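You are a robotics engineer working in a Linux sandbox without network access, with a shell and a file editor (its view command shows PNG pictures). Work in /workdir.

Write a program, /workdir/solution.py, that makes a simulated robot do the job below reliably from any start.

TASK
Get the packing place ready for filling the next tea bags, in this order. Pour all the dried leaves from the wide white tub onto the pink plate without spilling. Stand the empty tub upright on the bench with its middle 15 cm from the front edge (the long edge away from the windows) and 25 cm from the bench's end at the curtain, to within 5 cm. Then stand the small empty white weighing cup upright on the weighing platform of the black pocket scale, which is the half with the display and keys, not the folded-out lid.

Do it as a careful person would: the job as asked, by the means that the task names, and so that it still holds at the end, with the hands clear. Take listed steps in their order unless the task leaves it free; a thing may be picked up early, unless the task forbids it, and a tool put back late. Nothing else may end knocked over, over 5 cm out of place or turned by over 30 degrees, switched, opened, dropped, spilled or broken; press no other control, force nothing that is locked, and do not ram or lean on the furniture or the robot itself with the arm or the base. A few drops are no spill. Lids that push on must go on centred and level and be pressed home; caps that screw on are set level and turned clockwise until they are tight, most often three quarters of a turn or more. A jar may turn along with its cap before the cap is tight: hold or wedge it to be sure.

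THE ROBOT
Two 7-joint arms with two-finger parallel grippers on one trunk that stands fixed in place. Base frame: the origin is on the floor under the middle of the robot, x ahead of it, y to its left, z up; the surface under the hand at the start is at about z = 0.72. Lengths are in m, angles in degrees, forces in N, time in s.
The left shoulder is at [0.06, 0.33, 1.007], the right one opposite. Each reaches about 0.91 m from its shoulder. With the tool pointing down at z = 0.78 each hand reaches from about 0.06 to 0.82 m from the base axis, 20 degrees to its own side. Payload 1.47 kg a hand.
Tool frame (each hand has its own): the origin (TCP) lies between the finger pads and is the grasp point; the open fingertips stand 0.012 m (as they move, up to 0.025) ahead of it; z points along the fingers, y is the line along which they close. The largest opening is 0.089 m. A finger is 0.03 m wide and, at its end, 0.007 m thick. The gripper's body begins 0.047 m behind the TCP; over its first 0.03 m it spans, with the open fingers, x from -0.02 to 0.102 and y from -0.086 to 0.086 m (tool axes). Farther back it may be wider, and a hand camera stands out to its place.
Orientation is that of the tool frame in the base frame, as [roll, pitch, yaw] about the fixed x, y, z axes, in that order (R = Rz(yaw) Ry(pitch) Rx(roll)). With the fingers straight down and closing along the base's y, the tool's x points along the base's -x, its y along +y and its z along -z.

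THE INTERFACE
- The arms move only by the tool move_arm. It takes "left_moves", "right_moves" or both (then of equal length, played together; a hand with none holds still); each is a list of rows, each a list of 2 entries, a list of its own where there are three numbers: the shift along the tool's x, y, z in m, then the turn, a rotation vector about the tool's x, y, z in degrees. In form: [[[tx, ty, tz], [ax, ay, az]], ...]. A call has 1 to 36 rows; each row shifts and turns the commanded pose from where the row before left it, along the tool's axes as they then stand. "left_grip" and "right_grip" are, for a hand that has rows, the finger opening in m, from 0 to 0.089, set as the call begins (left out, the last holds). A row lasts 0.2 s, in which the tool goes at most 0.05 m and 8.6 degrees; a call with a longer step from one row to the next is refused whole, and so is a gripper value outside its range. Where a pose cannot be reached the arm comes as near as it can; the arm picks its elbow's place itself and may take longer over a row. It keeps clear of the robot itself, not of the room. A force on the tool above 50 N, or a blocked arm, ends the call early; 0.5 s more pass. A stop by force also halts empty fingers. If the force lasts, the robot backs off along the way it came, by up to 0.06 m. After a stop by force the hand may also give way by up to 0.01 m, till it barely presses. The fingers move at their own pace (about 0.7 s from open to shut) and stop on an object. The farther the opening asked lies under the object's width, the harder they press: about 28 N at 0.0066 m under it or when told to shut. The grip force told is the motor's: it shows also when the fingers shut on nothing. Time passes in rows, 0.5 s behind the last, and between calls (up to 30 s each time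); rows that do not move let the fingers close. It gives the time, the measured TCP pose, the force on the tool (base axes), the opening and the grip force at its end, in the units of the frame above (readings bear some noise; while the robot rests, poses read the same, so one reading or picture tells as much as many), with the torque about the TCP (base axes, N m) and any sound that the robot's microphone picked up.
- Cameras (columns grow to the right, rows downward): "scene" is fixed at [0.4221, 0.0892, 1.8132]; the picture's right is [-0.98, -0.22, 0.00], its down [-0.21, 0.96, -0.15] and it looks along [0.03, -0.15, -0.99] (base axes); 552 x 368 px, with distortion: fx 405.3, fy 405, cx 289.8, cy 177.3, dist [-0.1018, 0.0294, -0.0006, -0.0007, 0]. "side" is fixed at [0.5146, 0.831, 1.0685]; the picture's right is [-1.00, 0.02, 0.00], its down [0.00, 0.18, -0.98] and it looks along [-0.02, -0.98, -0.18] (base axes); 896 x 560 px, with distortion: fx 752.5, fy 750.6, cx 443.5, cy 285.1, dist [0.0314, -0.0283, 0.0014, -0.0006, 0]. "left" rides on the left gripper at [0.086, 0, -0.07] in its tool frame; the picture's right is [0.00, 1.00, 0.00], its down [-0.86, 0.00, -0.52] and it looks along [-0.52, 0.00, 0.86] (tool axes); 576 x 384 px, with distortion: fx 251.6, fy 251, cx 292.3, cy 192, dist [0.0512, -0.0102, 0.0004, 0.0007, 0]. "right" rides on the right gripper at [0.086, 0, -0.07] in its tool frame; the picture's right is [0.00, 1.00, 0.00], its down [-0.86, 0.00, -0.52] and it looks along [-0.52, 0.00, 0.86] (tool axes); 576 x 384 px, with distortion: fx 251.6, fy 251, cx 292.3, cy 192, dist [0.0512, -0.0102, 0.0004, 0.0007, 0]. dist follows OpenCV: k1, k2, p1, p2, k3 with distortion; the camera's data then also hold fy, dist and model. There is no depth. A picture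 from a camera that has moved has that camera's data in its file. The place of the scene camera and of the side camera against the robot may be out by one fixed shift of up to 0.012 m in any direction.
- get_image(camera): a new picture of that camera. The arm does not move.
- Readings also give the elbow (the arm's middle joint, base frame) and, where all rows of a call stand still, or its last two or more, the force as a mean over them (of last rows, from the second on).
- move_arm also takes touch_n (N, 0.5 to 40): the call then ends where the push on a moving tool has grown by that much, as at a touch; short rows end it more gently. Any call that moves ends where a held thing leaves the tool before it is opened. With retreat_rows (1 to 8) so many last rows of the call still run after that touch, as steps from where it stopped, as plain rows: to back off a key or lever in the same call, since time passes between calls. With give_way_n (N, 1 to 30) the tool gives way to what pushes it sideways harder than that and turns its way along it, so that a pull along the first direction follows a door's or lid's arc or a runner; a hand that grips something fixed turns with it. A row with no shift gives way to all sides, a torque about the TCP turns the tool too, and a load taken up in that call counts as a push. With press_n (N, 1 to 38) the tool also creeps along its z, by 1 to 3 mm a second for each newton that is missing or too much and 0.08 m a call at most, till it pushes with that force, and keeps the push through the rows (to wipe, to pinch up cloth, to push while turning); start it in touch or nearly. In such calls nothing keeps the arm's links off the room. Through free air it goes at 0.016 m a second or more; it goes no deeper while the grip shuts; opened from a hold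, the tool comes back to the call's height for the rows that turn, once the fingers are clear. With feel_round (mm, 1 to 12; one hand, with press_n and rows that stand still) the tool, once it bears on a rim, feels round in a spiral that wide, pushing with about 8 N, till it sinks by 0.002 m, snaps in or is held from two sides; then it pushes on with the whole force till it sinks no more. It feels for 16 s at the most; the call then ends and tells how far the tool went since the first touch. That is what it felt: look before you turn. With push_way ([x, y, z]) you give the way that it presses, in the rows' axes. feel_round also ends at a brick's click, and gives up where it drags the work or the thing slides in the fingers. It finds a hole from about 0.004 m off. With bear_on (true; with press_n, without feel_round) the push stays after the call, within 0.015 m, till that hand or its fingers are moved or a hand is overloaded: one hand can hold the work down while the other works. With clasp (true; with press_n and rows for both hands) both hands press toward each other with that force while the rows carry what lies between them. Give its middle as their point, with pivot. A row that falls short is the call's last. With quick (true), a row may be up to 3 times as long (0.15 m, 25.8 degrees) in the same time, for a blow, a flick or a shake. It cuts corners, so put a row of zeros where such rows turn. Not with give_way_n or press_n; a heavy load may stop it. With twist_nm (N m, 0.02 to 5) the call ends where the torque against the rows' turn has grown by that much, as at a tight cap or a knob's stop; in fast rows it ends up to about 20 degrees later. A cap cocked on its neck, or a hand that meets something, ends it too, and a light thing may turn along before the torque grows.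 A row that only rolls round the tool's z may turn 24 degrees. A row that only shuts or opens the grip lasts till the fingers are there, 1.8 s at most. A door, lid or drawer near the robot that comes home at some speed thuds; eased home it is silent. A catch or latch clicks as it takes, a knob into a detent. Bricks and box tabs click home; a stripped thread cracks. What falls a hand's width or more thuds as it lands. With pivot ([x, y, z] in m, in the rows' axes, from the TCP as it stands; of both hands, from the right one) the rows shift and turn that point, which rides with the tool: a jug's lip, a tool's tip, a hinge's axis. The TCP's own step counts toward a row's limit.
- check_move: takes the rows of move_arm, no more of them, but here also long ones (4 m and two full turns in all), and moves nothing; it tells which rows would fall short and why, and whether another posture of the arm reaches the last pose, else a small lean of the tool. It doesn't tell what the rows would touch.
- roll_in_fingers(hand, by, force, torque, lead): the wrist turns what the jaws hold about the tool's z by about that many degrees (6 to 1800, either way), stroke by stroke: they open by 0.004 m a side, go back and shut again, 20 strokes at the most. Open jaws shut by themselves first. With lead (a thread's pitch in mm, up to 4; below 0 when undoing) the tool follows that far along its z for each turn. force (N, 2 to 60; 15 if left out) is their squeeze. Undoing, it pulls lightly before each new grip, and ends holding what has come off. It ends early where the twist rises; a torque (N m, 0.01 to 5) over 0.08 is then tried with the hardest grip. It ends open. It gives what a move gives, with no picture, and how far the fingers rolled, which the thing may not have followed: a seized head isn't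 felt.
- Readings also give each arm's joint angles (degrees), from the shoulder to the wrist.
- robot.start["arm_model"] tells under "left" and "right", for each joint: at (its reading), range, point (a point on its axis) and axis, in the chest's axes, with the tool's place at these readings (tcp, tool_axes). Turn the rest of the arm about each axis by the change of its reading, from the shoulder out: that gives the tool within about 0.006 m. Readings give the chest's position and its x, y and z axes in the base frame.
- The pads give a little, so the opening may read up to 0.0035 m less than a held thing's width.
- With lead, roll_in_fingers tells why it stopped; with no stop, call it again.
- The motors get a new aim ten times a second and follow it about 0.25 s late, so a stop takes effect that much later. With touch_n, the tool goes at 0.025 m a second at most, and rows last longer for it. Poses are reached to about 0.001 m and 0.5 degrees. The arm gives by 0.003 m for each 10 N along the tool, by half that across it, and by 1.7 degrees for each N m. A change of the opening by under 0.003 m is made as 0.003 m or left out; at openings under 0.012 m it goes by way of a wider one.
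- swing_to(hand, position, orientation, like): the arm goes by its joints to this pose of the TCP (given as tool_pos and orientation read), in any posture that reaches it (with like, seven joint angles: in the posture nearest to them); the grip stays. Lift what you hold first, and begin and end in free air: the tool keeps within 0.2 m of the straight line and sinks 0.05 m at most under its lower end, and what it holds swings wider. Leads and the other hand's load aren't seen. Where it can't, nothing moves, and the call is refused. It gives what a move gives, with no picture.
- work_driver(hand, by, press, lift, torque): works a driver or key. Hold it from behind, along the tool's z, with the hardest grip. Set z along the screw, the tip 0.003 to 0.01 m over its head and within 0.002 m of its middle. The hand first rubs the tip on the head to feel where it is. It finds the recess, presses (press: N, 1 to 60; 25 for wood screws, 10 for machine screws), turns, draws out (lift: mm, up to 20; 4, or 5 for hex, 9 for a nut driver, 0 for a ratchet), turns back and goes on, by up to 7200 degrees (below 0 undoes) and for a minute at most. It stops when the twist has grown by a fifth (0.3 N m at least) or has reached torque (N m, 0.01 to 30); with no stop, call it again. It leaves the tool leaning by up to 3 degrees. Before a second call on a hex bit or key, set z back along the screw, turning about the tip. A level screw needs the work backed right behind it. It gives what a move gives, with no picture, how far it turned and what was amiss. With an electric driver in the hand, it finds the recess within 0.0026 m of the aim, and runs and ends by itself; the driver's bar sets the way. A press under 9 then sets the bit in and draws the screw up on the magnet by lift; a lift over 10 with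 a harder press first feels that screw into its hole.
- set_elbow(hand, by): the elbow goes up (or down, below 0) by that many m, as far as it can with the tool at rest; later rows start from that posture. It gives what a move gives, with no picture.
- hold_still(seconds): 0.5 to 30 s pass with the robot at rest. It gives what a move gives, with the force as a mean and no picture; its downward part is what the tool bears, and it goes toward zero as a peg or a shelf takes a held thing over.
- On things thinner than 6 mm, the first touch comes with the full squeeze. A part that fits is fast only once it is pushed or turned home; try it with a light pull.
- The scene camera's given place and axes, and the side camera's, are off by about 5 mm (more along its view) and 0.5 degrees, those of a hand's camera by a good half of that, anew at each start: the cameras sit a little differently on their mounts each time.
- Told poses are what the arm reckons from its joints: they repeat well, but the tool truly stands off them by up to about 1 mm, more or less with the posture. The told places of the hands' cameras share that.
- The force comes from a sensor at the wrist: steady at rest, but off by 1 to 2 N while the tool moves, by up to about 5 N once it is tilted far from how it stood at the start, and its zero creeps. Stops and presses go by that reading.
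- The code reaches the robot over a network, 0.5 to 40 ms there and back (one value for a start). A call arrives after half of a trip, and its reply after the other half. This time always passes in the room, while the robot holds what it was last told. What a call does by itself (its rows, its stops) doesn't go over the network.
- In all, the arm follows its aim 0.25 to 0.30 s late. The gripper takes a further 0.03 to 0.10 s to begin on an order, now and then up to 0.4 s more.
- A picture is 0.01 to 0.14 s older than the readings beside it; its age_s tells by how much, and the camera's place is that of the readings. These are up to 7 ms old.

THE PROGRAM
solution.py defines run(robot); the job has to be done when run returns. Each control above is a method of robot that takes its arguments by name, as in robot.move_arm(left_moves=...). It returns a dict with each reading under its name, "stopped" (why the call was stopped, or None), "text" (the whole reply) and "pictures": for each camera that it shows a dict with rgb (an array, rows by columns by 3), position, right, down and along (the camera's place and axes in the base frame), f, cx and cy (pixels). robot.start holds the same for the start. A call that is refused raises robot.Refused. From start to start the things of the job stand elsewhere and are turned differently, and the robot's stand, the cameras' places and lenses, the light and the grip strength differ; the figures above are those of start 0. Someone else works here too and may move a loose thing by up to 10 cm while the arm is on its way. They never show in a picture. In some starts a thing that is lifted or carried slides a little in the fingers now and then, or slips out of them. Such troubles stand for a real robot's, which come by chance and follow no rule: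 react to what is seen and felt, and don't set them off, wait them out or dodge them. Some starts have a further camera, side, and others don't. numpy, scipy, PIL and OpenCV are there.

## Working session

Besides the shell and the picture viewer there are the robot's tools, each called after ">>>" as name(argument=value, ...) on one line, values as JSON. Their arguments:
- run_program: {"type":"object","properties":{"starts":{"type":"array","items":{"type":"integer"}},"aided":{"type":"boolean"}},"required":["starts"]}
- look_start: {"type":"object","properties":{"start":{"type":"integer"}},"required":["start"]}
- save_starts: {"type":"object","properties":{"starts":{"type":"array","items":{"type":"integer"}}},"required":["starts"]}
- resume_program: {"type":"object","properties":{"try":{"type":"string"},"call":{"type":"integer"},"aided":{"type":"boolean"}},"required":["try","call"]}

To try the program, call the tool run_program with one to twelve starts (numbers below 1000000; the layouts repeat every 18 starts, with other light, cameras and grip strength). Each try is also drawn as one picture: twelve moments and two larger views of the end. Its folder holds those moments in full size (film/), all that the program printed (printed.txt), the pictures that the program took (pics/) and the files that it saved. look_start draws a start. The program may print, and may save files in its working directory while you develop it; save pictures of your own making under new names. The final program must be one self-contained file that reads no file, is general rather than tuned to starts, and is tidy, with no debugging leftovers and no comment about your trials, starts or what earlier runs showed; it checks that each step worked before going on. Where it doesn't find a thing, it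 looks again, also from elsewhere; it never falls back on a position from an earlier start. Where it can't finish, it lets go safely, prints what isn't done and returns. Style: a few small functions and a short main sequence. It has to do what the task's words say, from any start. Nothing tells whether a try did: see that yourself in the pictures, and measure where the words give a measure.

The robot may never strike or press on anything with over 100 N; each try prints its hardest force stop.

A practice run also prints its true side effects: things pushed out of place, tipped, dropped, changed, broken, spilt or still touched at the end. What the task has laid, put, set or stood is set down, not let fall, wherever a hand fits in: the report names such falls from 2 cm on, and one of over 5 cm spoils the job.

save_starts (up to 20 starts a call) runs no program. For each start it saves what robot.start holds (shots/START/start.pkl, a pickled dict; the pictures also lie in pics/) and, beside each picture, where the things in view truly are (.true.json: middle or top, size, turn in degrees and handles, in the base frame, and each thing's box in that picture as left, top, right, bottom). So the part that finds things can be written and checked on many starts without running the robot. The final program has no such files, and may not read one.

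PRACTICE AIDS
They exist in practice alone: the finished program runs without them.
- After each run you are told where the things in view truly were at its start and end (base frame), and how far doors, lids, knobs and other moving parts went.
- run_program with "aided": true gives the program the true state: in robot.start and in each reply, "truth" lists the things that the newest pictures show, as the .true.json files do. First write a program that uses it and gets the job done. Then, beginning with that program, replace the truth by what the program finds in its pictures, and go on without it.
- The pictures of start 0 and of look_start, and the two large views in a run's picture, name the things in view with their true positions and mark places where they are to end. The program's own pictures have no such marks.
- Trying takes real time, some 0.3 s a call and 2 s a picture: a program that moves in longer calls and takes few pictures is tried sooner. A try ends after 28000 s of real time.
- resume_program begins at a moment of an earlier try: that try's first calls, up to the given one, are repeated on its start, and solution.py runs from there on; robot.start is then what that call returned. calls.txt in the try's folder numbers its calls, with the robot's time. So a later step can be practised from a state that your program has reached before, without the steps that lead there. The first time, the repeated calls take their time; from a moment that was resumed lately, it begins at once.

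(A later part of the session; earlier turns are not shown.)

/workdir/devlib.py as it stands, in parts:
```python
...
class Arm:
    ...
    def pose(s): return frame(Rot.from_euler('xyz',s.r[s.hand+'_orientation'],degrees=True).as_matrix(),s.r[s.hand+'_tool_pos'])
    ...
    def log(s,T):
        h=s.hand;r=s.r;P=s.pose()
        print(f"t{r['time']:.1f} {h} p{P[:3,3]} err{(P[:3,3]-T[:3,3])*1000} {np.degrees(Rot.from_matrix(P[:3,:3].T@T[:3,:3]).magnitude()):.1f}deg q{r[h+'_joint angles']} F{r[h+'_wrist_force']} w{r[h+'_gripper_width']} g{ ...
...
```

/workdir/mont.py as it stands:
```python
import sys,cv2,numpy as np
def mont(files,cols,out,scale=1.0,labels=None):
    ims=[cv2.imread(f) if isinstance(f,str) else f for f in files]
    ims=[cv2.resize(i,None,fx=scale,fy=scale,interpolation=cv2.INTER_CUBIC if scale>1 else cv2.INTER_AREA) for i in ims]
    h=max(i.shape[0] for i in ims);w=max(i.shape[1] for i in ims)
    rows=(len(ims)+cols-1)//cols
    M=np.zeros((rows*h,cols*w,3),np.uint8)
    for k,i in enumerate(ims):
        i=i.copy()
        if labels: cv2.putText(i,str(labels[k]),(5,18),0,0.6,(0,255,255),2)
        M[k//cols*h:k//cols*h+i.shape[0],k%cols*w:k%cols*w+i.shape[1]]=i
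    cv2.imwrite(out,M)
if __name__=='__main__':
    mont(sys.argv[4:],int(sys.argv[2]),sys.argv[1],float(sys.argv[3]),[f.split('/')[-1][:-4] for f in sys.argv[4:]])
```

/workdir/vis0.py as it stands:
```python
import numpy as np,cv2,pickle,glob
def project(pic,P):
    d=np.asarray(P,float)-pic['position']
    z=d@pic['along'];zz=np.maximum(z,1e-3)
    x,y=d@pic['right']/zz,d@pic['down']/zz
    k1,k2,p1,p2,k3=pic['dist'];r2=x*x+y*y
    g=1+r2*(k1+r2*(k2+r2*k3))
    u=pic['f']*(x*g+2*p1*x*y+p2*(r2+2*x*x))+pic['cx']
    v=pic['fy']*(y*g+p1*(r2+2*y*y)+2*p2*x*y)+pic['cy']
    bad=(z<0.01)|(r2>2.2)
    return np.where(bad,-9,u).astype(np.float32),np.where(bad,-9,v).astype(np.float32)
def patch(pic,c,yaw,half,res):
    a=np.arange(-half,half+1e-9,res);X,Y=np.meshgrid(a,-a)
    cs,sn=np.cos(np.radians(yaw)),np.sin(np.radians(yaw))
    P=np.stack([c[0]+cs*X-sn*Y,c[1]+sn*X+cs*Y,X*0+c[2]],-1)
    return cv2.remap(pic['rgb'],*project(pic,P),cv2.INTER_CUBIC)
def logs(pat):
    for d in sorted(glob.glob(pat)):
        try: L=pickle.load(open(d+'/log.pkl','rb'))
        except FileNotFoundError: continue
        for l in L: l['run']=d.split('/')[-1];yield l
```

View /workdir/v/b.png

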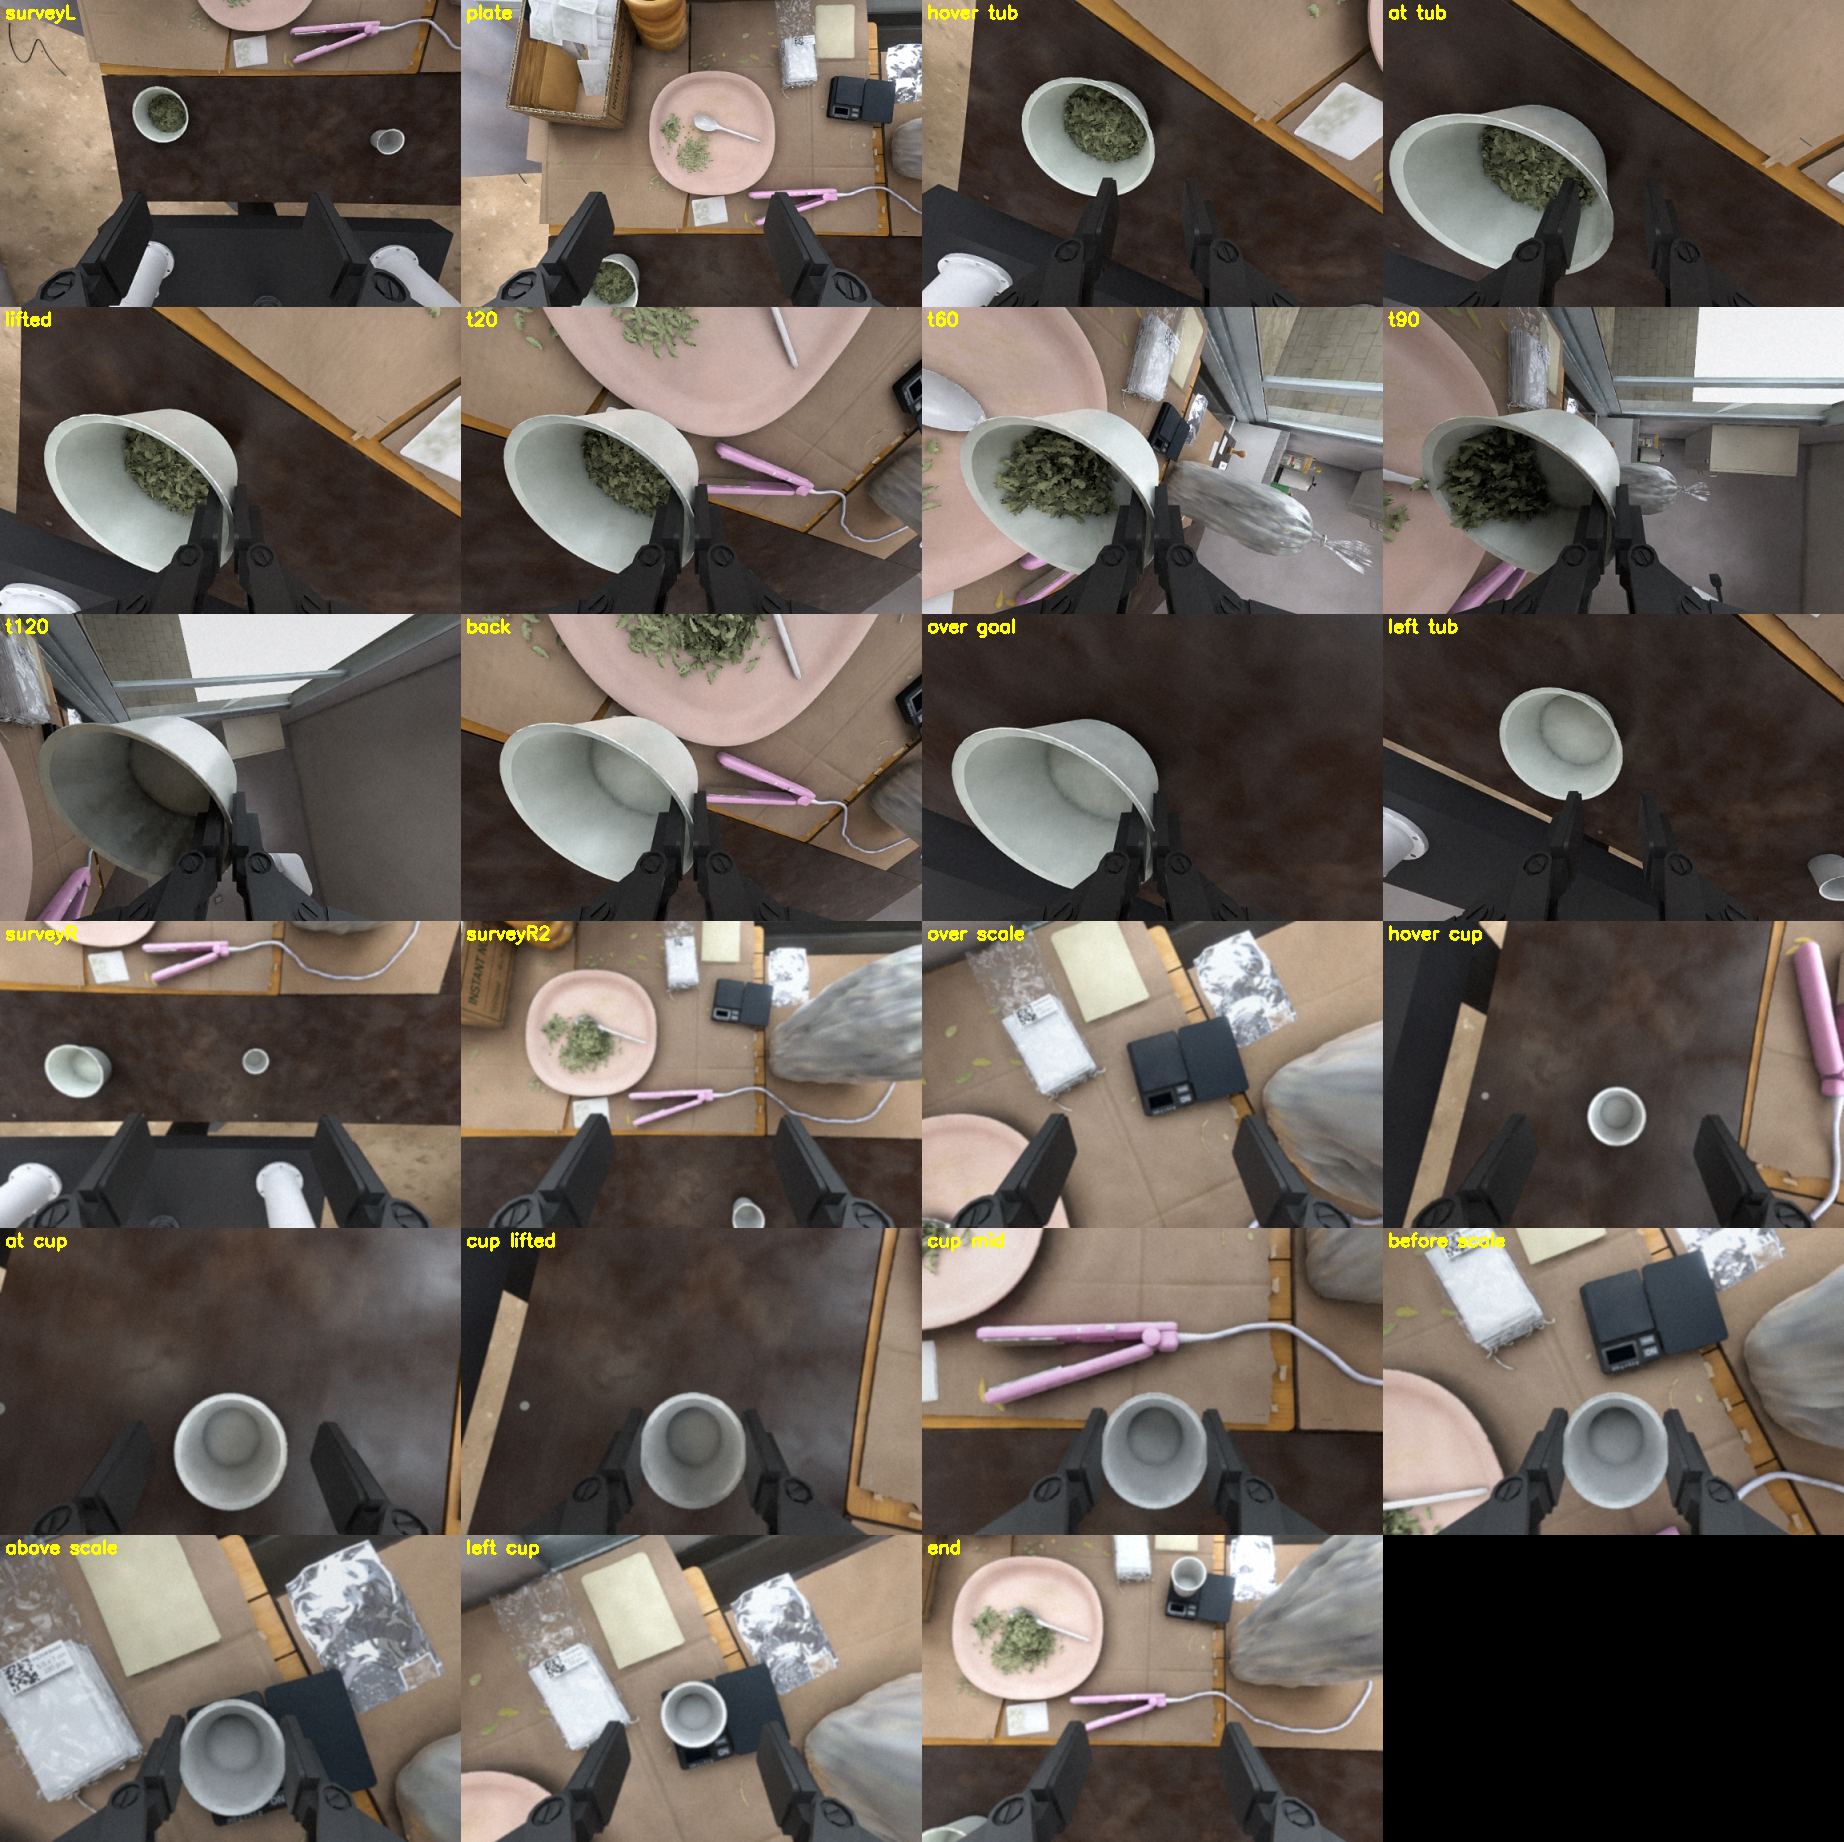

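```bash
cd /workdir && cat > per.py <<'EOF'
import cv2
import numpy as np
from scipy.ndimage import map_coordinates
from scipy.spatial.transform import Rotation
from collections import namedtuple

UP = np.array([0.0, 0.0, 1.0])
BENCH = 0.72
Vessel = namedtuple("Vessel", "name rim foot height")
TUB = Vessel("tub", 0.059, 0.047, 0.056)
CUP = Vessel("cup", 0.029, 0.022, 0.036)


def heading(degrees):
    angle = np.radians(degrees)
    return np.stack([np.cos(angle), np.sin(angle), 0 * angle], -1)


def placed(pose, points):
    return points @ pose[:3, :3].T + pose[:3, 3]


def pixels(pic, points):
    x, y, z = np.moveaxis((points - pic["position"]) @ np.array([pic["right"], pic["down"], pic["along"]]).T, -1, 0)
    x, y = x / np.maximum(z, 1e-3), y / np.maximum(z, 1e-3)
    k1, k2, p1, p2, k3 = pic.get("dist", np.zeros(5))
    r2 = np.minimum(x * x + y * y, 2.2)
    gain = 1 + r2 * (k1 + r2 * (k2 + r2 * k3))
    return (pic["cx"] + pic["f"] * (x * gain + 2 * p1 * x * y + p2 * (r2 + 2 * x * x)),
            pic["cy"] + pic.get("fy", pic["f"]) * (y * gain + 2 * p2 * x * y + p1 * (r2 + 2 * y * y)))


def hide(pic, points):
    hull = cv2.convexHull(np.int32(np.clip(np.stack(pixels(pic, points), -1), -9000, 9000)))
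    cv2.fillConvexPoly(pic["hidden"], hull, 1)


def prepare(pic, tool=None, width=0):
    pic = dict(pic, hidden=np.zeros(pic["rgb"].shape[:2], np.uint8))
    pic["log"] = np.log(cv2.GaussianBlur(pic["rgb"].astype(np.float32), (0, 0), 0.8) + 12)
    if tool is not None:
        tip = 0.027 - 0.15 * width
        for side in (-1, 1):
            hide(pic, placed(tool, np.array([[x, side * (width / 2 + y), z] for x in (-0.017, 0.017) for y, z in ((-0.001, tip), (0.010, tip), (-0.001, tip - 0.045), (0.02, tip - 0.045))])))
            hide(pic, placed(tool, np.array([[x, side * y, z] for x in (-0.02, 0.02) for y, z in ((width / 2 + 0.003, tip - 0.036), (width / 2 + 0.022, tip - 0.036), (0.005, -0.09), (0.06, -0.09))])))
    return pic


def shade(pic, points, mix=(0, 0, 1)):
    layer = np.where(pic["hidden"], np.nan, pic["log"] @ np.float32(mix))
    return map_coordinates(layer, pixels(pic, points)[::-1], order=1, cval=np.nan)
EOF
cat > t1.py <<'EOF'
from per import *
from vis0 import logs
from mont import mont
ims=[];lab=[]
for l in logs('runs/005_start[2]'):
    if l['tag'] in('plate','hover tub','lifted','cup lifted','left cup','over goal'):
        p=prepare(l['pic'],l['pose'],l['width'])
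        im=p['rgb'][:,:,::-1].copy();im=(255*(im/255)**0.6).astype(np.uint8)
        cs,_=cv2.findContours(p['hidden'],cv2.RETR_LIST,cv2.CHAIN_APPROX_NONE);cv2.drawContours(im,cs,-1,(0,0,255),1)
        ims.append(im);lab.append(l['tag'])
mont(ims,3,'v/a.png',1,lab)
EOF
python3 t1.py
```

```text
(no output)
```

View /workdir/v/a.png

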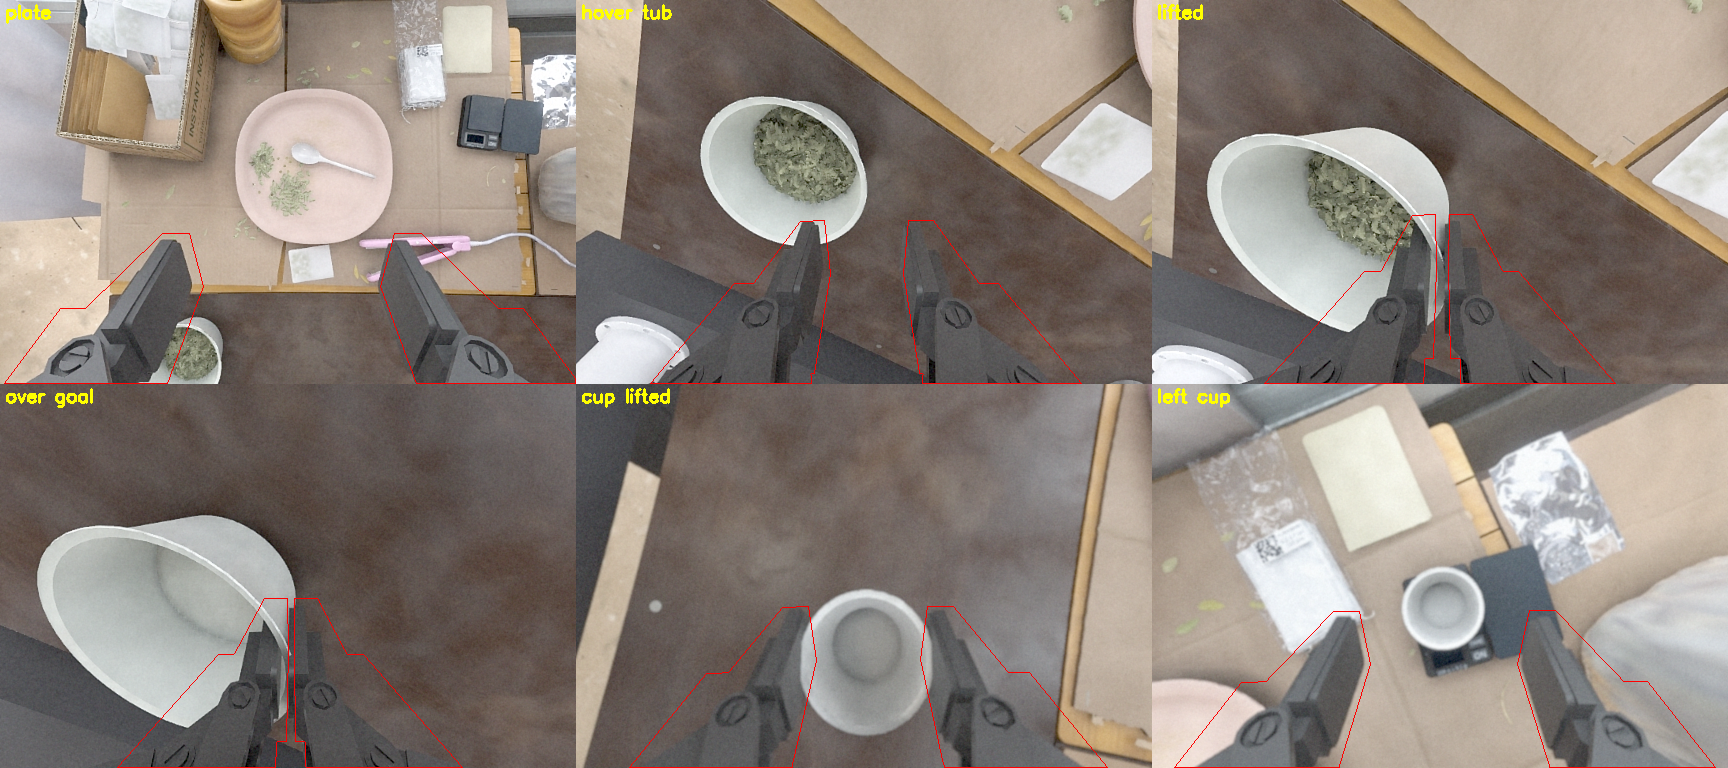

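```bash
cd /workdir && cat > per.py <<'EOF'
import cv2
import numpy as np
from scipy.ndimage import map_coordinates
from scipy.spatial.transform import Rotation
from collections import namedtuple

UP = np.array([0.0, 0.0, 1.0])
BENCH = 0.72
Vessel = namedtuple("Vessel", "name rim foot height")
TUB = Vessel("tub", 0.059, 0.047, 0.056)
CUP = Vessel("cup", 0.029, 0.022, 0.036)


def heading(degrees):
    angle = np.radians(degrees)
    return np.stack([np.cos(angle), np.sin(angle), 0 * angle], -1)

def ring(n):
    return heading(np.arange(n) * 360 / n)

def placed(pose, points):
    return points @ pose[:3, :3].T + pose[:3, 3]


def pixels(pic, points):
    x, y, z = np.moveaxis((points - pic["position"]) @ np.array([pic["right"], pic["down"], pic["along"]]).T, -1, 0)
    x, y = x / np.maximum(z, 1e-3), y / np.maximum(z, 1e-3)
    k1, k2, p1, p2, k3 = pic.get("dist", np.zeros(5))
    r2 = np.minimum(x * x + y * y, 2.2)
    gain = 1 + r2 * (k1 + r2 * (k2 + r2 * k3))
    return (pic["cx"] + pic["f"] * (x * gain + 2 * p1 * x * y + p2 * (r2 + 2 * x * x)),
            pic["cy"] + pic.get("fy", pic["f"]) * (y * gain + 2 * p2 * x * y + p1 * (r2 + 2 * y * y)))


def hide(pic, points):
    hull = cv2.convexHull(np.int32(np.clip(np.stack(pixels(pic, points), -1), -9000, 9000)))
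    cv2.fillConvexPoly(pic["log"], hull, (np.nan,) * 3)


def prepare(pic, tool=None, width=0):
    pic = dict(pic, log=np.log(cv2.GaussianBlur(pic["rgb"].astype(np.float32), (0, 0), 0.8) + 12))
    if tool is not None:
        finger = np.array([[x, y, z] for x in (-0.017, 0.017) for y, z in ((-0.001, 0), (0.01, 0), (-0.001, -0.07), (0.03, -0.07))])
        for side in (-1, 1):
            hide(pic, placed(tool, (finger + [0, width / 2, 0.027 - 0.15 * width]) * [1, side, 1]))
    return pic


def shade(pic, points, mix=(0, 0, 1)):
    return map_coordinates(pic["log"] @ np.float32(mix), pixels(pic, points)[::-1], order=1, cval=np.nan)


def contrast(pic, edge, outward, full):
    step = np.tanh((shade(pic, edge - outward) - shade(pic, edge + outward)) / full)
    return np.nansum(step, -1) / np.maximum(np.isfinite(step).sum(-1), 0.6 * step.shape[-1])


def grid(centre, spans, steps):
    axes = [c + np.arange(-np.ceil(span / step - 1e-6), span / step + 0.999) * step for c, span, step in zip(centre, spans, steps)]
    return np.stack(np.meshgrid(*axes), -1).reshape(-1, len(centre))


def search(score, centre, spans, step, finest):
    """Coarse-to-fine grid search"""
    spans = np.array(spans, float)
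    while True:
        places = grid(centre, spans, [step] * len(centre))
        scores = score(places, step)
        centre = places[scores.argmax()]
        if step <= finest: return centre, scores.max()
        spans, step = np.minimum(spans, 1.5 * step), step / 2


def silhouette(pic, vessel, feet, axes, n):
    out = ring(n) @ axes.T
    rim = feet[:, None] + vessel.rim * out + vessel.height * axes[:, 2]
    normal = vessel.height * out - (vessel.rim - vessel.foot) * axes[:, 2]
    facing = ((pic["position"] - rim) * normal).sum(-1, keepdims=True) > 0
    return np.where(facing, feet[:, None] + vessel.foot * out, rim), out


def find_vessel(pic, vessel, near, spans, axes=np.eye(3)):
    def score(feet, step):
        edge, out = silhouette(pic, vessel, feet, axes, 24 if step > 0.004 else 72)
        return contrast(pic, edge, out * max(0.8 * step, 0.0015), 0.4)
    foot, _ = search(score, near, spans, 0.006, 0.0004)
    return foot, score(foot[None], 0.004)[0]
EOF
cat > t2.py <<'EOF'
from per import *
from vis0 import logs
import time
for l in logs('runs/00[45]*'):
    if l['cam'] not in('left','right','scene'):continue
    p=prepare(l['pic'],l['pose'] if l['cam']!='scene' else None,l['width'])
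    for V,n,tags in((TUB,'leaf tub',('surveyL','hover tub','at tub','left tub','surveyR','scene0','over scale')),(CUP,'weighing cup',('surveyL','surveyR','hover cup','at cup','scene1','plate','over scale'))):
        if l['tag'] in tags:
            t=l['truth'][n];c=np.array(t['centre']);c[2]=t['foot_top_z'][0]
            t0=time.time();f,s=find_vessel(p,V,[0.46,-0.08,BENCH],[0.25,0.55,0])
            print(l['run'][4:],l['tag'],V.name,n in l['seen'],np.round((f-c)*1000,1),round(s,2),t['tilt'],round(time.time()-t0,2))
EOF
python3 t2.py | sort -k4,4 -k2,3 -s
```

```text
start10 plate cup True [-4.9 -1.6  0. ] 1.0 0 0.09
start1 plate cup True [185.9 438.2   0. ] 0.63 0 0.08
start13 plate cup True [303.3 231.5   0. ] 0.63 0 0.08
start2 plate cup True [197.3 336.8   0. ] 0.62 0 0.08
start3 plate cup True [282.1 302.2   0. ] 0.63 0 0.07
start5 plate cup True [ 72.5 138.    0. ] 0.65 0 0.07
start8 plate cup True [347.  165.5   0. ] 0.62 0 0.08
start10 scene0 tub True [-3.2 -7.7  0. ] 0.98 0 0.08
start1 scene0 tub True [5.  2.1 0. ] 0.98 0 0.08
start13 scene0 tub True [ -5.2 -14.4   0. ] 0.96 0 0.08
start2 scene0 tub True [4.5 8.  0. ] 1.0 0 0.08
start3 scene0 tub True [-8.8 -6.8  0. ] 0.93 0 0.08
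start5 scene0 tub True [-12.5  -2.6   0. ] 0.97 0 0.08
start8 scene0 tub True [-14.1   7.1   0. ] 1.0 0 0.08
start10 scene1 cup True [ -1.5 -10.6   0. ] 0.97 0 0.09
start1 scene1 cup True [2.9 0.2 0. ] 0.63 0 0.08
start13 scene1 cup True [ -8.8 -16.4   0. ] 0.95 0 0.08
start2 scene1 cup True [3.8 7.5 0. ] 0.98 0 0.08
start3 scene1 cup True [ -9.6 -10.1   0. ] 0.9 0 0.08
start5 scene1 cup True [-11.5  -4.1   0. ] 0.96 0 0.09
start8 scene1 cup True [326.4 156.9   0. ] 0.59 0 0.08
start10 surveyL cup True [-4.1 -7.3  0. ] 0.99 0 0.09
start1 surveyL cup True [1. 4. 0.] 0.89 0 0.09
start13 surveyL cup True [-0.9 -1.8  0. ] 0.99 0 0.08
start2 surveyL cup True [-1.9  1.5  0. ] 0.99 0 0.08
start3 surveyL cup True [-7.4 -7.9  0. ] 0.99 0 0.08
start5 surveyL cup True [-1.4 -2.3  0. ] 0.98 0 0.09
start8 surveyL cup True [336.9 163.6   0. ] 0.62 0 0.07
start10 surveyL tub True [-1.4 -3.3  0. ] 1.0 0 0.13
start1 surveyL tub True [2.  3.6 0. ] 0.99 0 0.09
start13 surveyL tub True [1.5 0.3 0. ] 1.0 0 0.09
start2 surveyL tub True [0.  0.5 0. ] 1.0 0 0.09
start3 surveyL tub True [-3.1 -3.4  0. ] 1.0 0 0.08
start5 surveyL tub True [-0.5 -4.1  0. ] 1.0 0 0.09
start8 surveyL tub True [-1.8 -1.9  0. ] 0.98 0 0.08
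start10 surveyR cup True [0.4 4.  0. ] 1.0 0 0.08
start1 surveyR cup True [-3.1  6.3  0. ] 1.0 0 0.09
start13 surveyR cup True [-1.6  0.1  0. ] 0.99 0 0.08
start2 surveyR cup True [0.7 0.8 0. ] 0.96 0 0.08
start3 surveyR cup True [ 3.1 -2.6  0. ] 0.99 0 0.07
start5 surveyR cup True [-0.2 -1.5  0. ] 0.99 0 0.09
start8 surveyR cup True [ 3.1 -1.4  0. ] 0.98 0 0.08
start10 surveyR tub True [0.3 6.9 0. ] 0.99 0 0.08
start1 surveyR tub True [-3.1 -2.5  0. ] 0.99 0 0.08
start13 surveyR tub True [-1.4 -0.3  0. ] 0.99 0 0.08
start2 surveyR tub True [4.1 1.3 0. ] 0.98 0 0.09
start3 surveyR tub True [ 5.2 -3.9  0. ] 0.99 0 0.08
start5 surveyR tub True [ 0.  -3.7  0. ] 0.99 0 0.08
start8 surveyR tub True [ 2.1 -3.   0. ] 0.99 0 0.08
start10 at cup cup True [-2.2 -0.9  0. ] 0.99 0 0.08
start1 at cup cup True [2.1 1.  0. ] 0.46 0 0.08
start13 at cup cup True [0.3 2.  0. ] 0.99 0 0.08
start2 at cup cup True [-0.8 -1.5  0. ] 0.99 0 0.07
start3 at cup cup True [-82.4 189.   14. ] 0.32 45 0.07
start5 at cup cup True [ 1.3 -0.4  0. ] 0.99 0 0.07
start8 at cup cup True [-1.7  4.3  0. ] 0.99 0 0.07
start10 hover cup cup True [-2.2 -0.5  0. ] 1.0 0 0.08
start1 hover cup cup True [-2.   0.6  0. ] 1.0 0 0.08
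start13 hover cup cup True [0.3 1.2 0. ] 1.0 0 0.07
start2 hover cup cup True [-0.8 -1.1  0. ] 1.0 0 0.08
start3 hover cup cup True [0.5 2.6 0. ] 1.0 0 0.07
start5 hover cup cup True [ 1.6 -0.8  0. ] 1.0 0 0.08
start8 hover cup cup True [-1.   4.6  0. ] 1.0 0 0.07
start10 over scale cup True [-298.9 -405.9    0. ] 0.0 0 0.07
start1 over scale cup True [280.4 320.5   0. ] 0.42 0 0.08
start13 over scale cup True [293.5 200.7   0. ] 0.62 0 0.08
start2 over scale cup True [322.9 217.1   0. ] 0.23 0 0.07
start3 over scale cup True [271.6 272.6   0. ] 0.64 0 0.08
start5 over scale cup True [  96.1 -112.9    0. ] 0.5 0 0.07
start8 over scale cup True [436.2  53.4   0. ] 0.39 0 0.07
start10 at tub tub True [ 1.6 -2.5  0. ] 0.98 0 0.09
start1 at tub tub True [-1.7  2.5  0. ] 1.0 0 0.08
start13 at tub tub True [-0.7  0.6  0. ] 0.88 0 0.08
start2 at tub tub True [-2.6  4.2  0. ] 0.73 0 0.07
start3 at tub tub True [-2.4 -4.1  0. ] 1.0 0 0.07
start5 at tub tub True [-1.6 -0.4  0. ] 0.67 0 0.08
start8 at tub tub True [-2.5 -0.8  0. ] 0.97 0 0.08
start10 hover tub tub True [ 1.6 -2.5  0. ] 0.99 0 0.08
start1 hover tub tub True [-0.2  2.9  0. ] 1.0 0 0.08
start13 hover tub tub True [-0.7  1.   0. ] 1.0 0 0.08
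start2 hover tub tub True [-1.1  1.6  0. ] 1.0 0 0.07
start3 hover tub tub True [-1.6 -4.5  0. ] 0.97 0 0.07
start5 hover tub tub True [ 0.3 -2.6  0. ] 1.0 0 0.07
start8 hover tub tub True [-1.  -0.8  0. ] 1.0 0 0.07
start10 left tub tub True [ 1.  -2.5  0. ] 1.0 0 0.09
start1 left tub tub True [-0.1  2.4  0. ] 1.0 0 0.08
start13 left tub tub True [-0.6  0.5  0. ] 1.0 0 0.08
start2 left tub tub True [-1.1  1.3  0. ] 1.0 0 0.07
start3 left tub tub True [-1.1 -4.2  0. ] 1.0 0 0.07
start5 left tub tub True [ 0.  -2.2  0. ] 1.0 0 0.08
start8 left tub tub True [-1.2 -0.7  0. ] 1.0 0 0.08
start10 over scale tub True [-240.9 -794.9    0. ] 0.0 0 0.08
start1 over scale tub True [ 330.3 -498.6    0. ] 0.33 0 0.08
start13 over scale tub True [215.4 -72.2   0. ] 0.42 0 0.07
start2 over scale tub True [ 280.1 -584.9    0. ] 0.07 0 0.07
start3 over scale tub True [ 216.4 -137.4    0. ] 0.31 0 0.08
start5 over scale tub True [ 216.  -309.4    0. ] 0.28 0 0.07
start8 over scale tub True [ 317.5 -223.1    0. ] 0.3 0 0.07
```

```bash
cd /workdir && cat > t3.py <<'EOF'
from per import *
from vis0 import logs
from mont import mont
ims=[];lab=[]
for l in logs('runs/00[45]*'):
    k=(l['run'][9:],l['tag'])
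    if k in (('1','at cup'),('2','at tub'),('5','at tub'),('13','at tub'),('1','surveyL'),('8','surveyL')):
        V,n=(TUB,'leaf tub') if 'tub' in k[1] else (CUP,'weighing cup')
        p=prepare(l['pic'],l['pose'],l['width'])
        f,s=find_vessel(p,V,[0.46,-0.08,BENCH],[0.25,0.55,0])
        im=p['rgb'][:,:,::-1].copy()
        e,o=silhouette(p,V,f[None],np.eye(3),72)
        for u,v in zip(*pixels(p,e[0])): cv2.circle(im,(int(round(u)),int(round(v))),1,(0,0,255),-1)
        ims.append(im);lab.append(str(k)+' %.2f'%s)
mont(ims,3,'v/a.png',1,lab)
EOF
python3 t3.py
```

```text
(no output)
```

View /workdir/v/a.png

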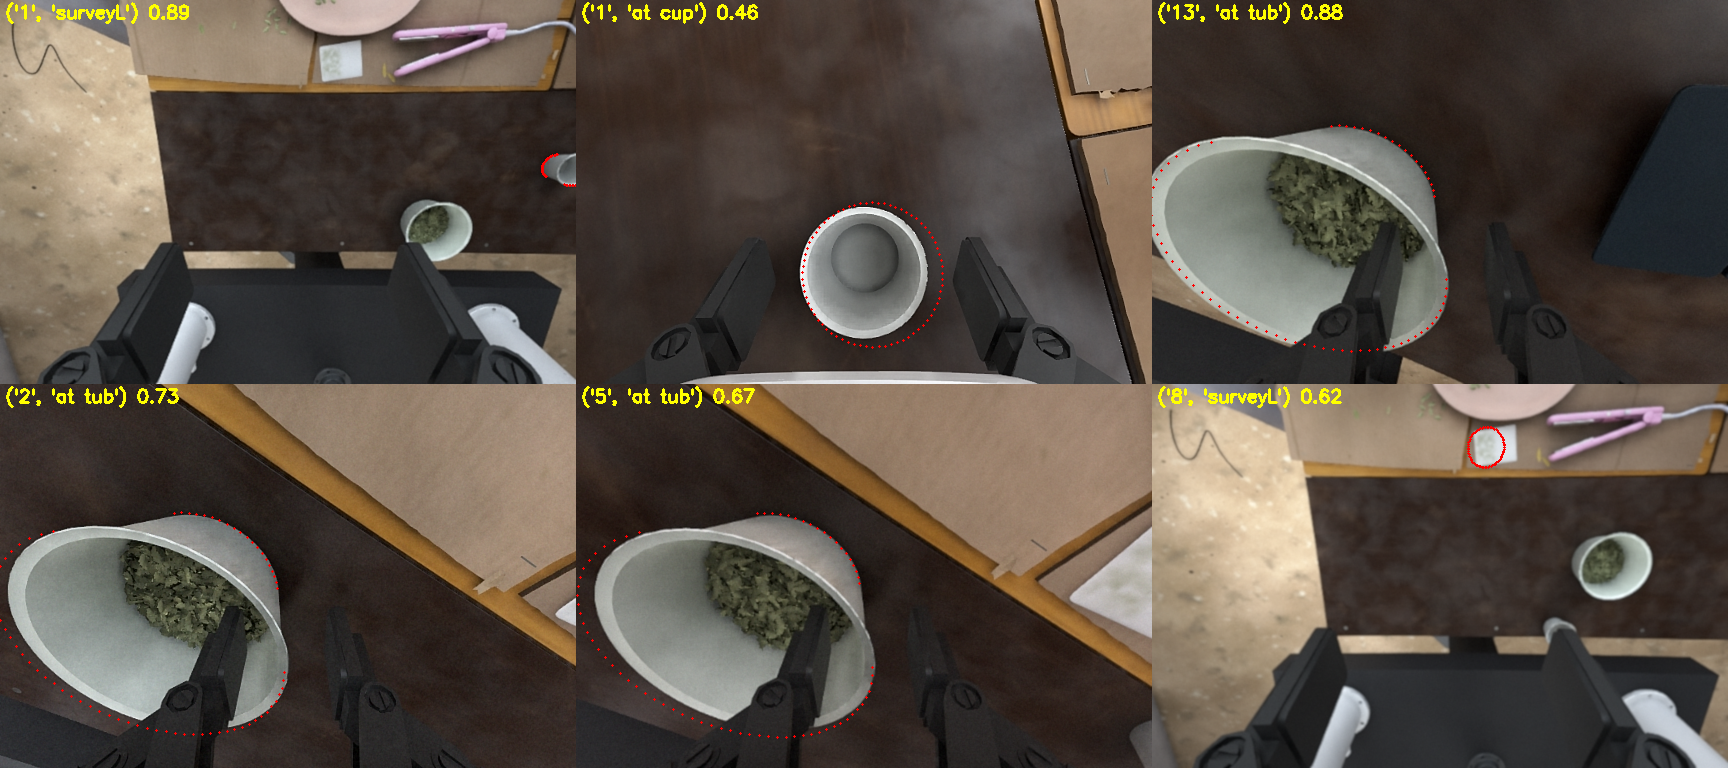

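```bash
cd /workdir && cat > per.py <<'EOF'
import cv2
import numpy as np
from scipy.spatial.transform import Rotation
from collections import namedtuple

UP = np.array([0.0, 0.0, 1.0])
BENCH = 0.72

def heading(degrees):
    angle = np.radians(degrees)
    return np.stack([np.cos(angle), np.sin(angle), 0 * angle], -1)

def turn(axis, degrees):
    return Rotation.from_rotvec(np.multiply(axis, degrees), degrees=True).as_matrix()

def frame(position, axes=np.eye(3)):
    pose = np.eye(4)
    pose[:3, :3], pose[:3, 3] = axes, position
    return pose

def placed(pose, points):
    return points @ pose[:3, :3].T + pose[:3, 3]

RING = heading(np.arange(0, 360, 7.5))
Outline = namedtuple("Outline", "top foot out tint")
WHITER, BLUER, LIGHTER = np.array([0, 0, 2.5]), np.array([-4, 0, 4]), np.array([1, 1, 1])

def round_outline(rim, foot, height, tint):
    return Outline(rim * RING + height * UP, foot * RING, RING, np.tile(tint, (len(RING), 1)))

def box_outline(left, right, near, far, top, foot, count, tint, sides=range(4)):
    corners = np.array([[left, near, 0], [right, near, 0], [right, far, 0], [left, far, 0]])
    along = (np.arange(count)[:, None] + 1) / (count + 1)
    edge = np.vstack([corners[i] + along * (corners[(i + 1) % 4] - corners[i]) for i in sides])
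    out = np.repeat(heading(90.0 * np.array(sides) - 90), count, axis=0)
    return Outline(edge + top * UP, edge + foot * UP, out, np.tile(tint, (len(edge), 1)))

def joined(*outlines):
    return Outline(*map(np.vstack, zip(*outlines)))

TUB = round_outline(0.059, 0.047, 0.056, WHITER)
CUP = round_outline(0.029, 0.022, 0.036, WHITER)
PLATE = round_outline(0.131, 0.09, 0.021, 2 * WHITER)
CORNER = box_outline(0, 0.3, -0.3, 0, 0, 0, 24, -WHITER, sides=(2, 3))
def scale(p):
    return joined(box_outline(p[0], 0.029, p[2], p[3], p[4], 0, 6, BLUER, sides=(0, 2, 3)),
               box_outline(0.029, p[1], p[2], p[3], p[5], 0, 6, BLUER, sides=(0, 1, 2)),
               box_outline(p[6], p[7], p[8], p[9], p[14], p[14], 2, LIGHTER),
               box_outline(p[10], p[11], p[12], p[13], p[14], p[14], 2, -LIGHTER))
SP=[-0.032,0.089,-0.055,0.033,0.014,0.014,0.011,0.023,-0.050,-0.031,-0.024,0.003,-0.048,-0.034,0.014]
SCALE=scale(SP)

def pixels(pic, points):
    x, y, z = np.moveaxis((points - pic["position"]) @ np.array([pic["right"], pic["down"], pic["along"]]).T, -1, 0)
    x, y = x / np.maximum(z, 1e-3), y / np.maximum(z, 1e-3)
    k1, k2, p1, p2, k3 = pic.get("dist", np.zeros(5))
    r2 = np.minimum(x * x + y * y, 2.2)
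    gain = 1 + r2 * (k1 + r2 * (k2 + r2 * k3))
    u = pic["cx"] + pic["f"] * (x * gain + 2 * p1 * x * y + p2 * (r2 + 2 * x * x))
    v = pic["cy"] + pic.get("fy", pic["f"]) * (y * gain + 2 * p2 * x * y + p1 * (r2 + 2 * y * y))
    return np.stack([u, v], -1).round().astype(np.int32)

def hide(pic, points):
    cv2.fillConvexPoly(pic["log"], cv2.convexHull(pixels(pic, points)), (np.nan,) * 3)

def prepare(pic, tool=None, width=0):
    pic = dict(pic, log=np.log(cv2.GaussianBlur(pic["rgb"].astype(np.float32), (0, 0), 0.8) + 12))
    pic["log"][[0, -1]] = pic["log"][:, [0, -1]] = np.nan
    if tool is not None:
        finger = np.array([[x, y, z] for x in (-0.017, 0.017) for y, z in ((-0.001, 0), (0.01, 0), (-0.001, -0.07), (0.03, -0.07))])
        for side in (-1, 1):
            hide(pic, placed(tool, (finger + [0, width / 2, 0.027 - 0.15 * width]) * [1, side, 1]))
    return pic

def colours(pic, points):
    u, v = np.moveaxis(pixels(pic, points), -1, 0)
    rows, columns, _ = pic["log"].shape
    return pic["log"][v.clip(0, rows - 1), u.clip(0, columns - 1)]

def silhouette(pic, outline, places, axes):
    slope = outline.top - outline.foot
    normal = outline.out * (slope[:, 2:] + 1e-6) - UP * (slope * outline.out).sum(1, keepdims=True)
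    eye = (pic["position"] - places)[:, None] @ axes
    facing = ((eye - outline.top) * normal).sum(-1, keepdims=True) > 0
    back = axes.swapaxes(1, 2)
    return np.where(facing, outline.foot, outline.top) @ back + places[:, None], outline.out @ back

def agreement(pic, outline, places, axes, margin):
    edge, out = silhouette(pic, outline, places, axes)
    step = np.tanh(((colours(pic, edge - margin * out) - colours(pic, edge + margin * out)) * outline.tint).sum(-1))
    return np.nansum(step, 1) / np.maximum(np.isfinite(step).sum(1), 0.6 * len(outline.top))

def fit(pic, outline, pose, shifts, turns=(0, 0, 0), step=0.006):
    size = np.linalg.norm(outline.top, axis=1).mean()
    spans = np.r_[shifts, np.radians(turns) * size]
    while step > 0.0003:
        grid = np.stack(np.meshgrid(*[np.arange(-n, n + 1) * step for n in np.ceil(spans / step - 1e-6)]), -1).reshape(-1, 6)
        places, axes = pose[:3, 3] + grid[:, :3], Rotation.from_rotvec(grid[:, 3:] / size).as_matrix() @ pose[:3, :3]
        best = agreement(pic, outline, places, axes, max(0.8 * step, 0.001)).argmax()
        pose, spans, step = frame(places[best], axes[best]), np.minimum(spans, 1.5 * step), step / 2
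    return pose, agreement(pic, outline, pose[None, :3, 3], pose[None, :3, :3], 0.003)[0]

def draw(p,O,T,im=None):
    im=p['rgb'][:,:,::-1].copy() if im is None else im
    e,o=silhouette(p,O,T[None,:3,3],T[None,:3,:3])
    for u,v in pixels(p,e[0]): cv2.circle(im,(int(u),int(v)),1,(0,0,255),-1)
    return im
EOF
cat > t2.py <<'EOF'
from per import *
from vis0 import logs
import time,collections
R=collections.defaultdict(list)
for l in logs('runs/00[45]*'):
    if l['cam'] not in('left','right','scene'):continue
    p=prepare(l['pic'],l['pose'] if l['cam']!='scene' else None,l['width'])
    for V,n,tags in((TUB,'leaf tub',('surveyL','hover tub','at tub','left tub')),(CUP,'weighing cup',('surveyR','hover cup','at cup','left cup','end')),(PLATE,'plastic plate',('plate','surveyR2','scene0'))):
        if l['tag'] in tags:
            t=l['truth'][n];c=np.array(t['centre']);c[2]=t['foot_top_z'][0]
            t0=time.time();f,s=fit(p,V,frame(c*[1,1,0]+[0.031,-0.022,0.72]),[0.12,0.12,0.012 if V is not CUP else 0.03],step=0.012 if V is PLATE else 0.006)
            R[n+' '+l['tag']].append('%s %.2f'%(np.round((f[:3,3]-c)*1000).astype(int),s))
    if l['tag'] in('surveyL','scene0'):
        b=l['truth']['packing bench']['top'];c=np.array([b[0]-0.355,b[1]+0.66,0.72])
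        f,s=fit(p,CORNER,frame([0.3,0.4,0.72]),[0.12,0.2,0],[0,0,3],step=0.012)
        R['corner '+l['tag']].append('%s %.2f'%(np.round((f[:3,3]-c)*1000).astype(int),s))
for k in sorted(R):print(k,*R[k],sep=' | ')
print(time.time()-t0)
EOF
python3 t2.py
```

```text
corner scene0 | [-4 -9  0] 0.87 | [6 1 0] 0.72 | [  0 -13   0] 0.67 | [ 7 10  0] 0.84 | [-11 -13   0] 0.76 | [-14  -3   0] 0.90 | [-18   9   0] 0.64
corner surveyL | [ 4 -4  0] 0.91 | [3 6 0] 0.89 | [4 3 0] 0.98 | [3 0 0] 0.99 | [-2 -4  0] 0.98 | [ 5 -7  0] 0.96 | [3 0 0] 0.85
leaf tub at tub | [ 0 -2 -2] 0.98 | [0 2 1] 0.99 | [0 1 2] 0.97 | [-3  3 -3] 1.00 | [-1 -4  1] 1.00 | [-3 -2 -5] 1.00 | [-1 -1  1] 0.97
leaf tub hover tub | [ 1 -2 -1] 0.99 | [1 3 3] 1.00 | [1 1 3] 1.00 | [-3  2 -3] 1.00 | [ 0 -4  2] 0.97 | [-2 -2 -4] 1.00 | [ 0 -1  2] 1.00
leaf tub left tub | [ 1 -2  0] 1.00 | [1 2 2] 1.00 | [1 1 3] 1.00 | [-3  2 -3] 1.00 | [ 0 -4  2] 1.00 | [-2 -2 -3] 1.00 | [ 0 -1  3] 1.00
leaf tub surveyL | [ 1  0 12] 1.00 | [2 4 0] 0.98 | [ 3 -1 14] 1.00 | [0 0 1] 1.00 | [ 1 -5 11] 1.00 | [ 0 -5  6] 1.00 | [-1  2  8] 0.98
plastic plate plate | [-9 -1 12] 0.87 | [-2  8 11] 0.83 | [-5 -1 12] 0.90 | [1 5 4] 0.85 | [-4 -4  9] 0.83 | [-2 -1  6] 0.87 | [-2  2 11] 0.88
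plastic plate scene0 | [-3  1 35] 0.86 | [-8  5 23] 0.69 | [-1 -9 28] 0.81 | [-2 12 25] 0.92 | [-4 -6 26] 0.79 | [-6  2 34] 0.80 | [-22   3  26] 0.93
plastic plate surveyR2 | [-7 -2 12] 0.93 | [-5 -1 -1] 0.87 | [-6 -9  9] 0.93 | [ 0 -7 13] 0.90 | [ 1 -7 10] 0.83 | [-4 -6  5] 0.87 | [ 2 -5  6] 0.91
weighing cup at cup | [-2 -1  0] 1.00 | [ -2   0 -10] 1.00 | [ 1  2 -2] 0.99 | [-1 -1  2] 1.00 | [ 2 11 23] 0.58 | [ 1  0 -3] 0.99 | [-1  4 -3] 0.99
weighing cup end | [-3  4 -9] 0.98 | [ 6  1 -5] 0.89 | [-6 -1 12] 0.88 | [69 -7 -8] 0.15 | [ 4 -1 -7] 0.89 | [0 0 4] 0.98
weighing cup hover cup | [-2 -1  3] 1.00 | [-2  0 -8] 1.00 | [0 1 2] 1.00 | [-1  0  8] 1.00 | [0 3 2] 1.00 | [ 2 -1  1] 1.00 | [-1  4  0] 1.00
weighing cup left cup | [-1  2  2] 0.97 | [ 1  2 -7] 0.99 | [-13 -16 -32] 0.59 | [ 0 -1  4] 0.97 | [-34 -19 -17] 0.35 | [ 1 -1 -1] 0.99 | [ 2 -3  0] 0.99
weighing cup surveyR | [ 2  5 15] 1.00 | [-3  6 -2] 1.00 | [ 2 -3 18] 0.99 | [10  5 42] 0.99 | [ 1 -4 -3] 0.98 | [-2 -2  6] 0.99 | [14 -4 20] 0.97
0.2604072093963623
```

```bash
cd /workdir && cat > t4.py <<'EOF'
from per import *
import per
from vis0 import logs
from mont import mont
import time,collections
def find_scale(p,near,spans,O=None):
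    O=O or per.SCALE
    rough,_=fit(p,O,frame(near),[spans[0],spans[1],0],[0,0,180],step=0.012)
    flipped=rough@frame([0.057,-0.022,0],turn(UP,180))
    return max((fit(p,O,g,[0.006,0.006,0.012],[0,0,8]) for g in(rough,flipped)),key=lambda r:r[1])
if __name__=='__main__':
  R=collections.defaultdict(list);ims=[];lab=[]
  for l in logs('runs/00[45]*'):
    if l['cam'] not in('left','right','scene'):continue
    if l['tag'] not in ('plate','surveyR2','over scale','before scale','scene1'):continue
    p=prepare(l['pic'],l['pose'] if l['cam']!='scene' else None,l['width'])
    t=l['truth']['scale platform'];c=np.array(t['top'])-[0,0,0.017]
    t0=time.time();f,s=find_scale(p,[0.7,-0.15,0.722],[0.28,0.25])
    dy=(np.degrees(np.arctan2(f[1,0],f[0,0]))-t['yaw']+180)%360-180
    fl=fit(p,SCALE,f@frame([0.057,-0.022,0],turn(UP,180)),[0.006,0.006,0.012],[0,0,8])[1]
    R[l['tag']].append('%s %d %.2f/%.2f'%(np.round((f[:3,3]-c)*1000).astype(int),dy,s,fl))
    if l['tag']=='over scale':
        im=draw(p,SCALE,f);u,v=pixels(p,placed(f,np.array([0.028,-0.01,0.014])));u=np.clip(u,130,446);v=np.clip(v,110,274)
        ims.append((255*(im[v-110:v+110,u-130:u+130]/255)**0.6).astype(np.uint8));lab.append(l['run'])
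  for k in sorted(R):print(k,*R[k],sep=' | ')
  print(time.time()-t0)
  mont(ims,4,'v/a.png',1.8,lab)
EOF
python3 t4.py
```

```text
before scale | [2 0 0] 0 0.84/0.55 | [  0   0 -12] 0 0.94/0.63 | [ 2  1 -4] 0 0.89/0.61 | [-2 -1  1] 0 0.93/0.64 | [ 4 -4 -2] -2 0.90/0.60 | [ 7  1 -8] 0 0.94/0.64 | [ 1 -5 -4] 0 0.95/0.65
over scale | [ 0  0 -1] 0 0.95/0.66 | [  0   1 -13] 0 0.94/0.64 | [1 0 0] 0 0.92/0.62 | [-3 -1 -1] 0 0.93/0.64 | [ 3 -4  1] 0 0.92/0.62 | [ 4  0 -6] 0 0.94/0.65 | [ 0 -4 -5] 0 0.95/0.65
plate | [ 13 -22 -16] -4 0.63/0.47 | [  5 -16 -20] -2 0.86/0.57 | [-1  1 -1] 1 0.90/0.54 | [  1  -5 -12] 0 0.77/0.60 | [116 -65   5] -158 0.54/0.50 | [ 4 -7 -9] -1 0.76/0.55 | [ -3 -15 -13] 1 0.87/0.59
scene1 | [  5 -13  -8] 1 0.65/0.42 | [ 12  -6 -14] 0 0.56/0.41 | [ -5 -17 -11] 2 0.69/0.46 | [ 1 10 -1] 5 0.61/0.44 | [ -3 -12   0] 4 0.60/0.36 | [ -7  -7 -18] 1 0.75/0.49 | [-15   5 -13] 0 0.71/0.47
surveyR2 | [ 19  -2 -19] -1 0.83/0.58 | [ -2   1 -16] 0 0.88/0.60 | [1 2 1] 0 0.90/0.63 | [  5  -4 -17] 0 0.81/0.56 | [ 3 -3 -3] 0 0.88/0.61 | [ 18  -2 -25] 0 0.85/0.59 | [  4  -4 -10] 0 0.89/0.59
0.9604482650756836
```

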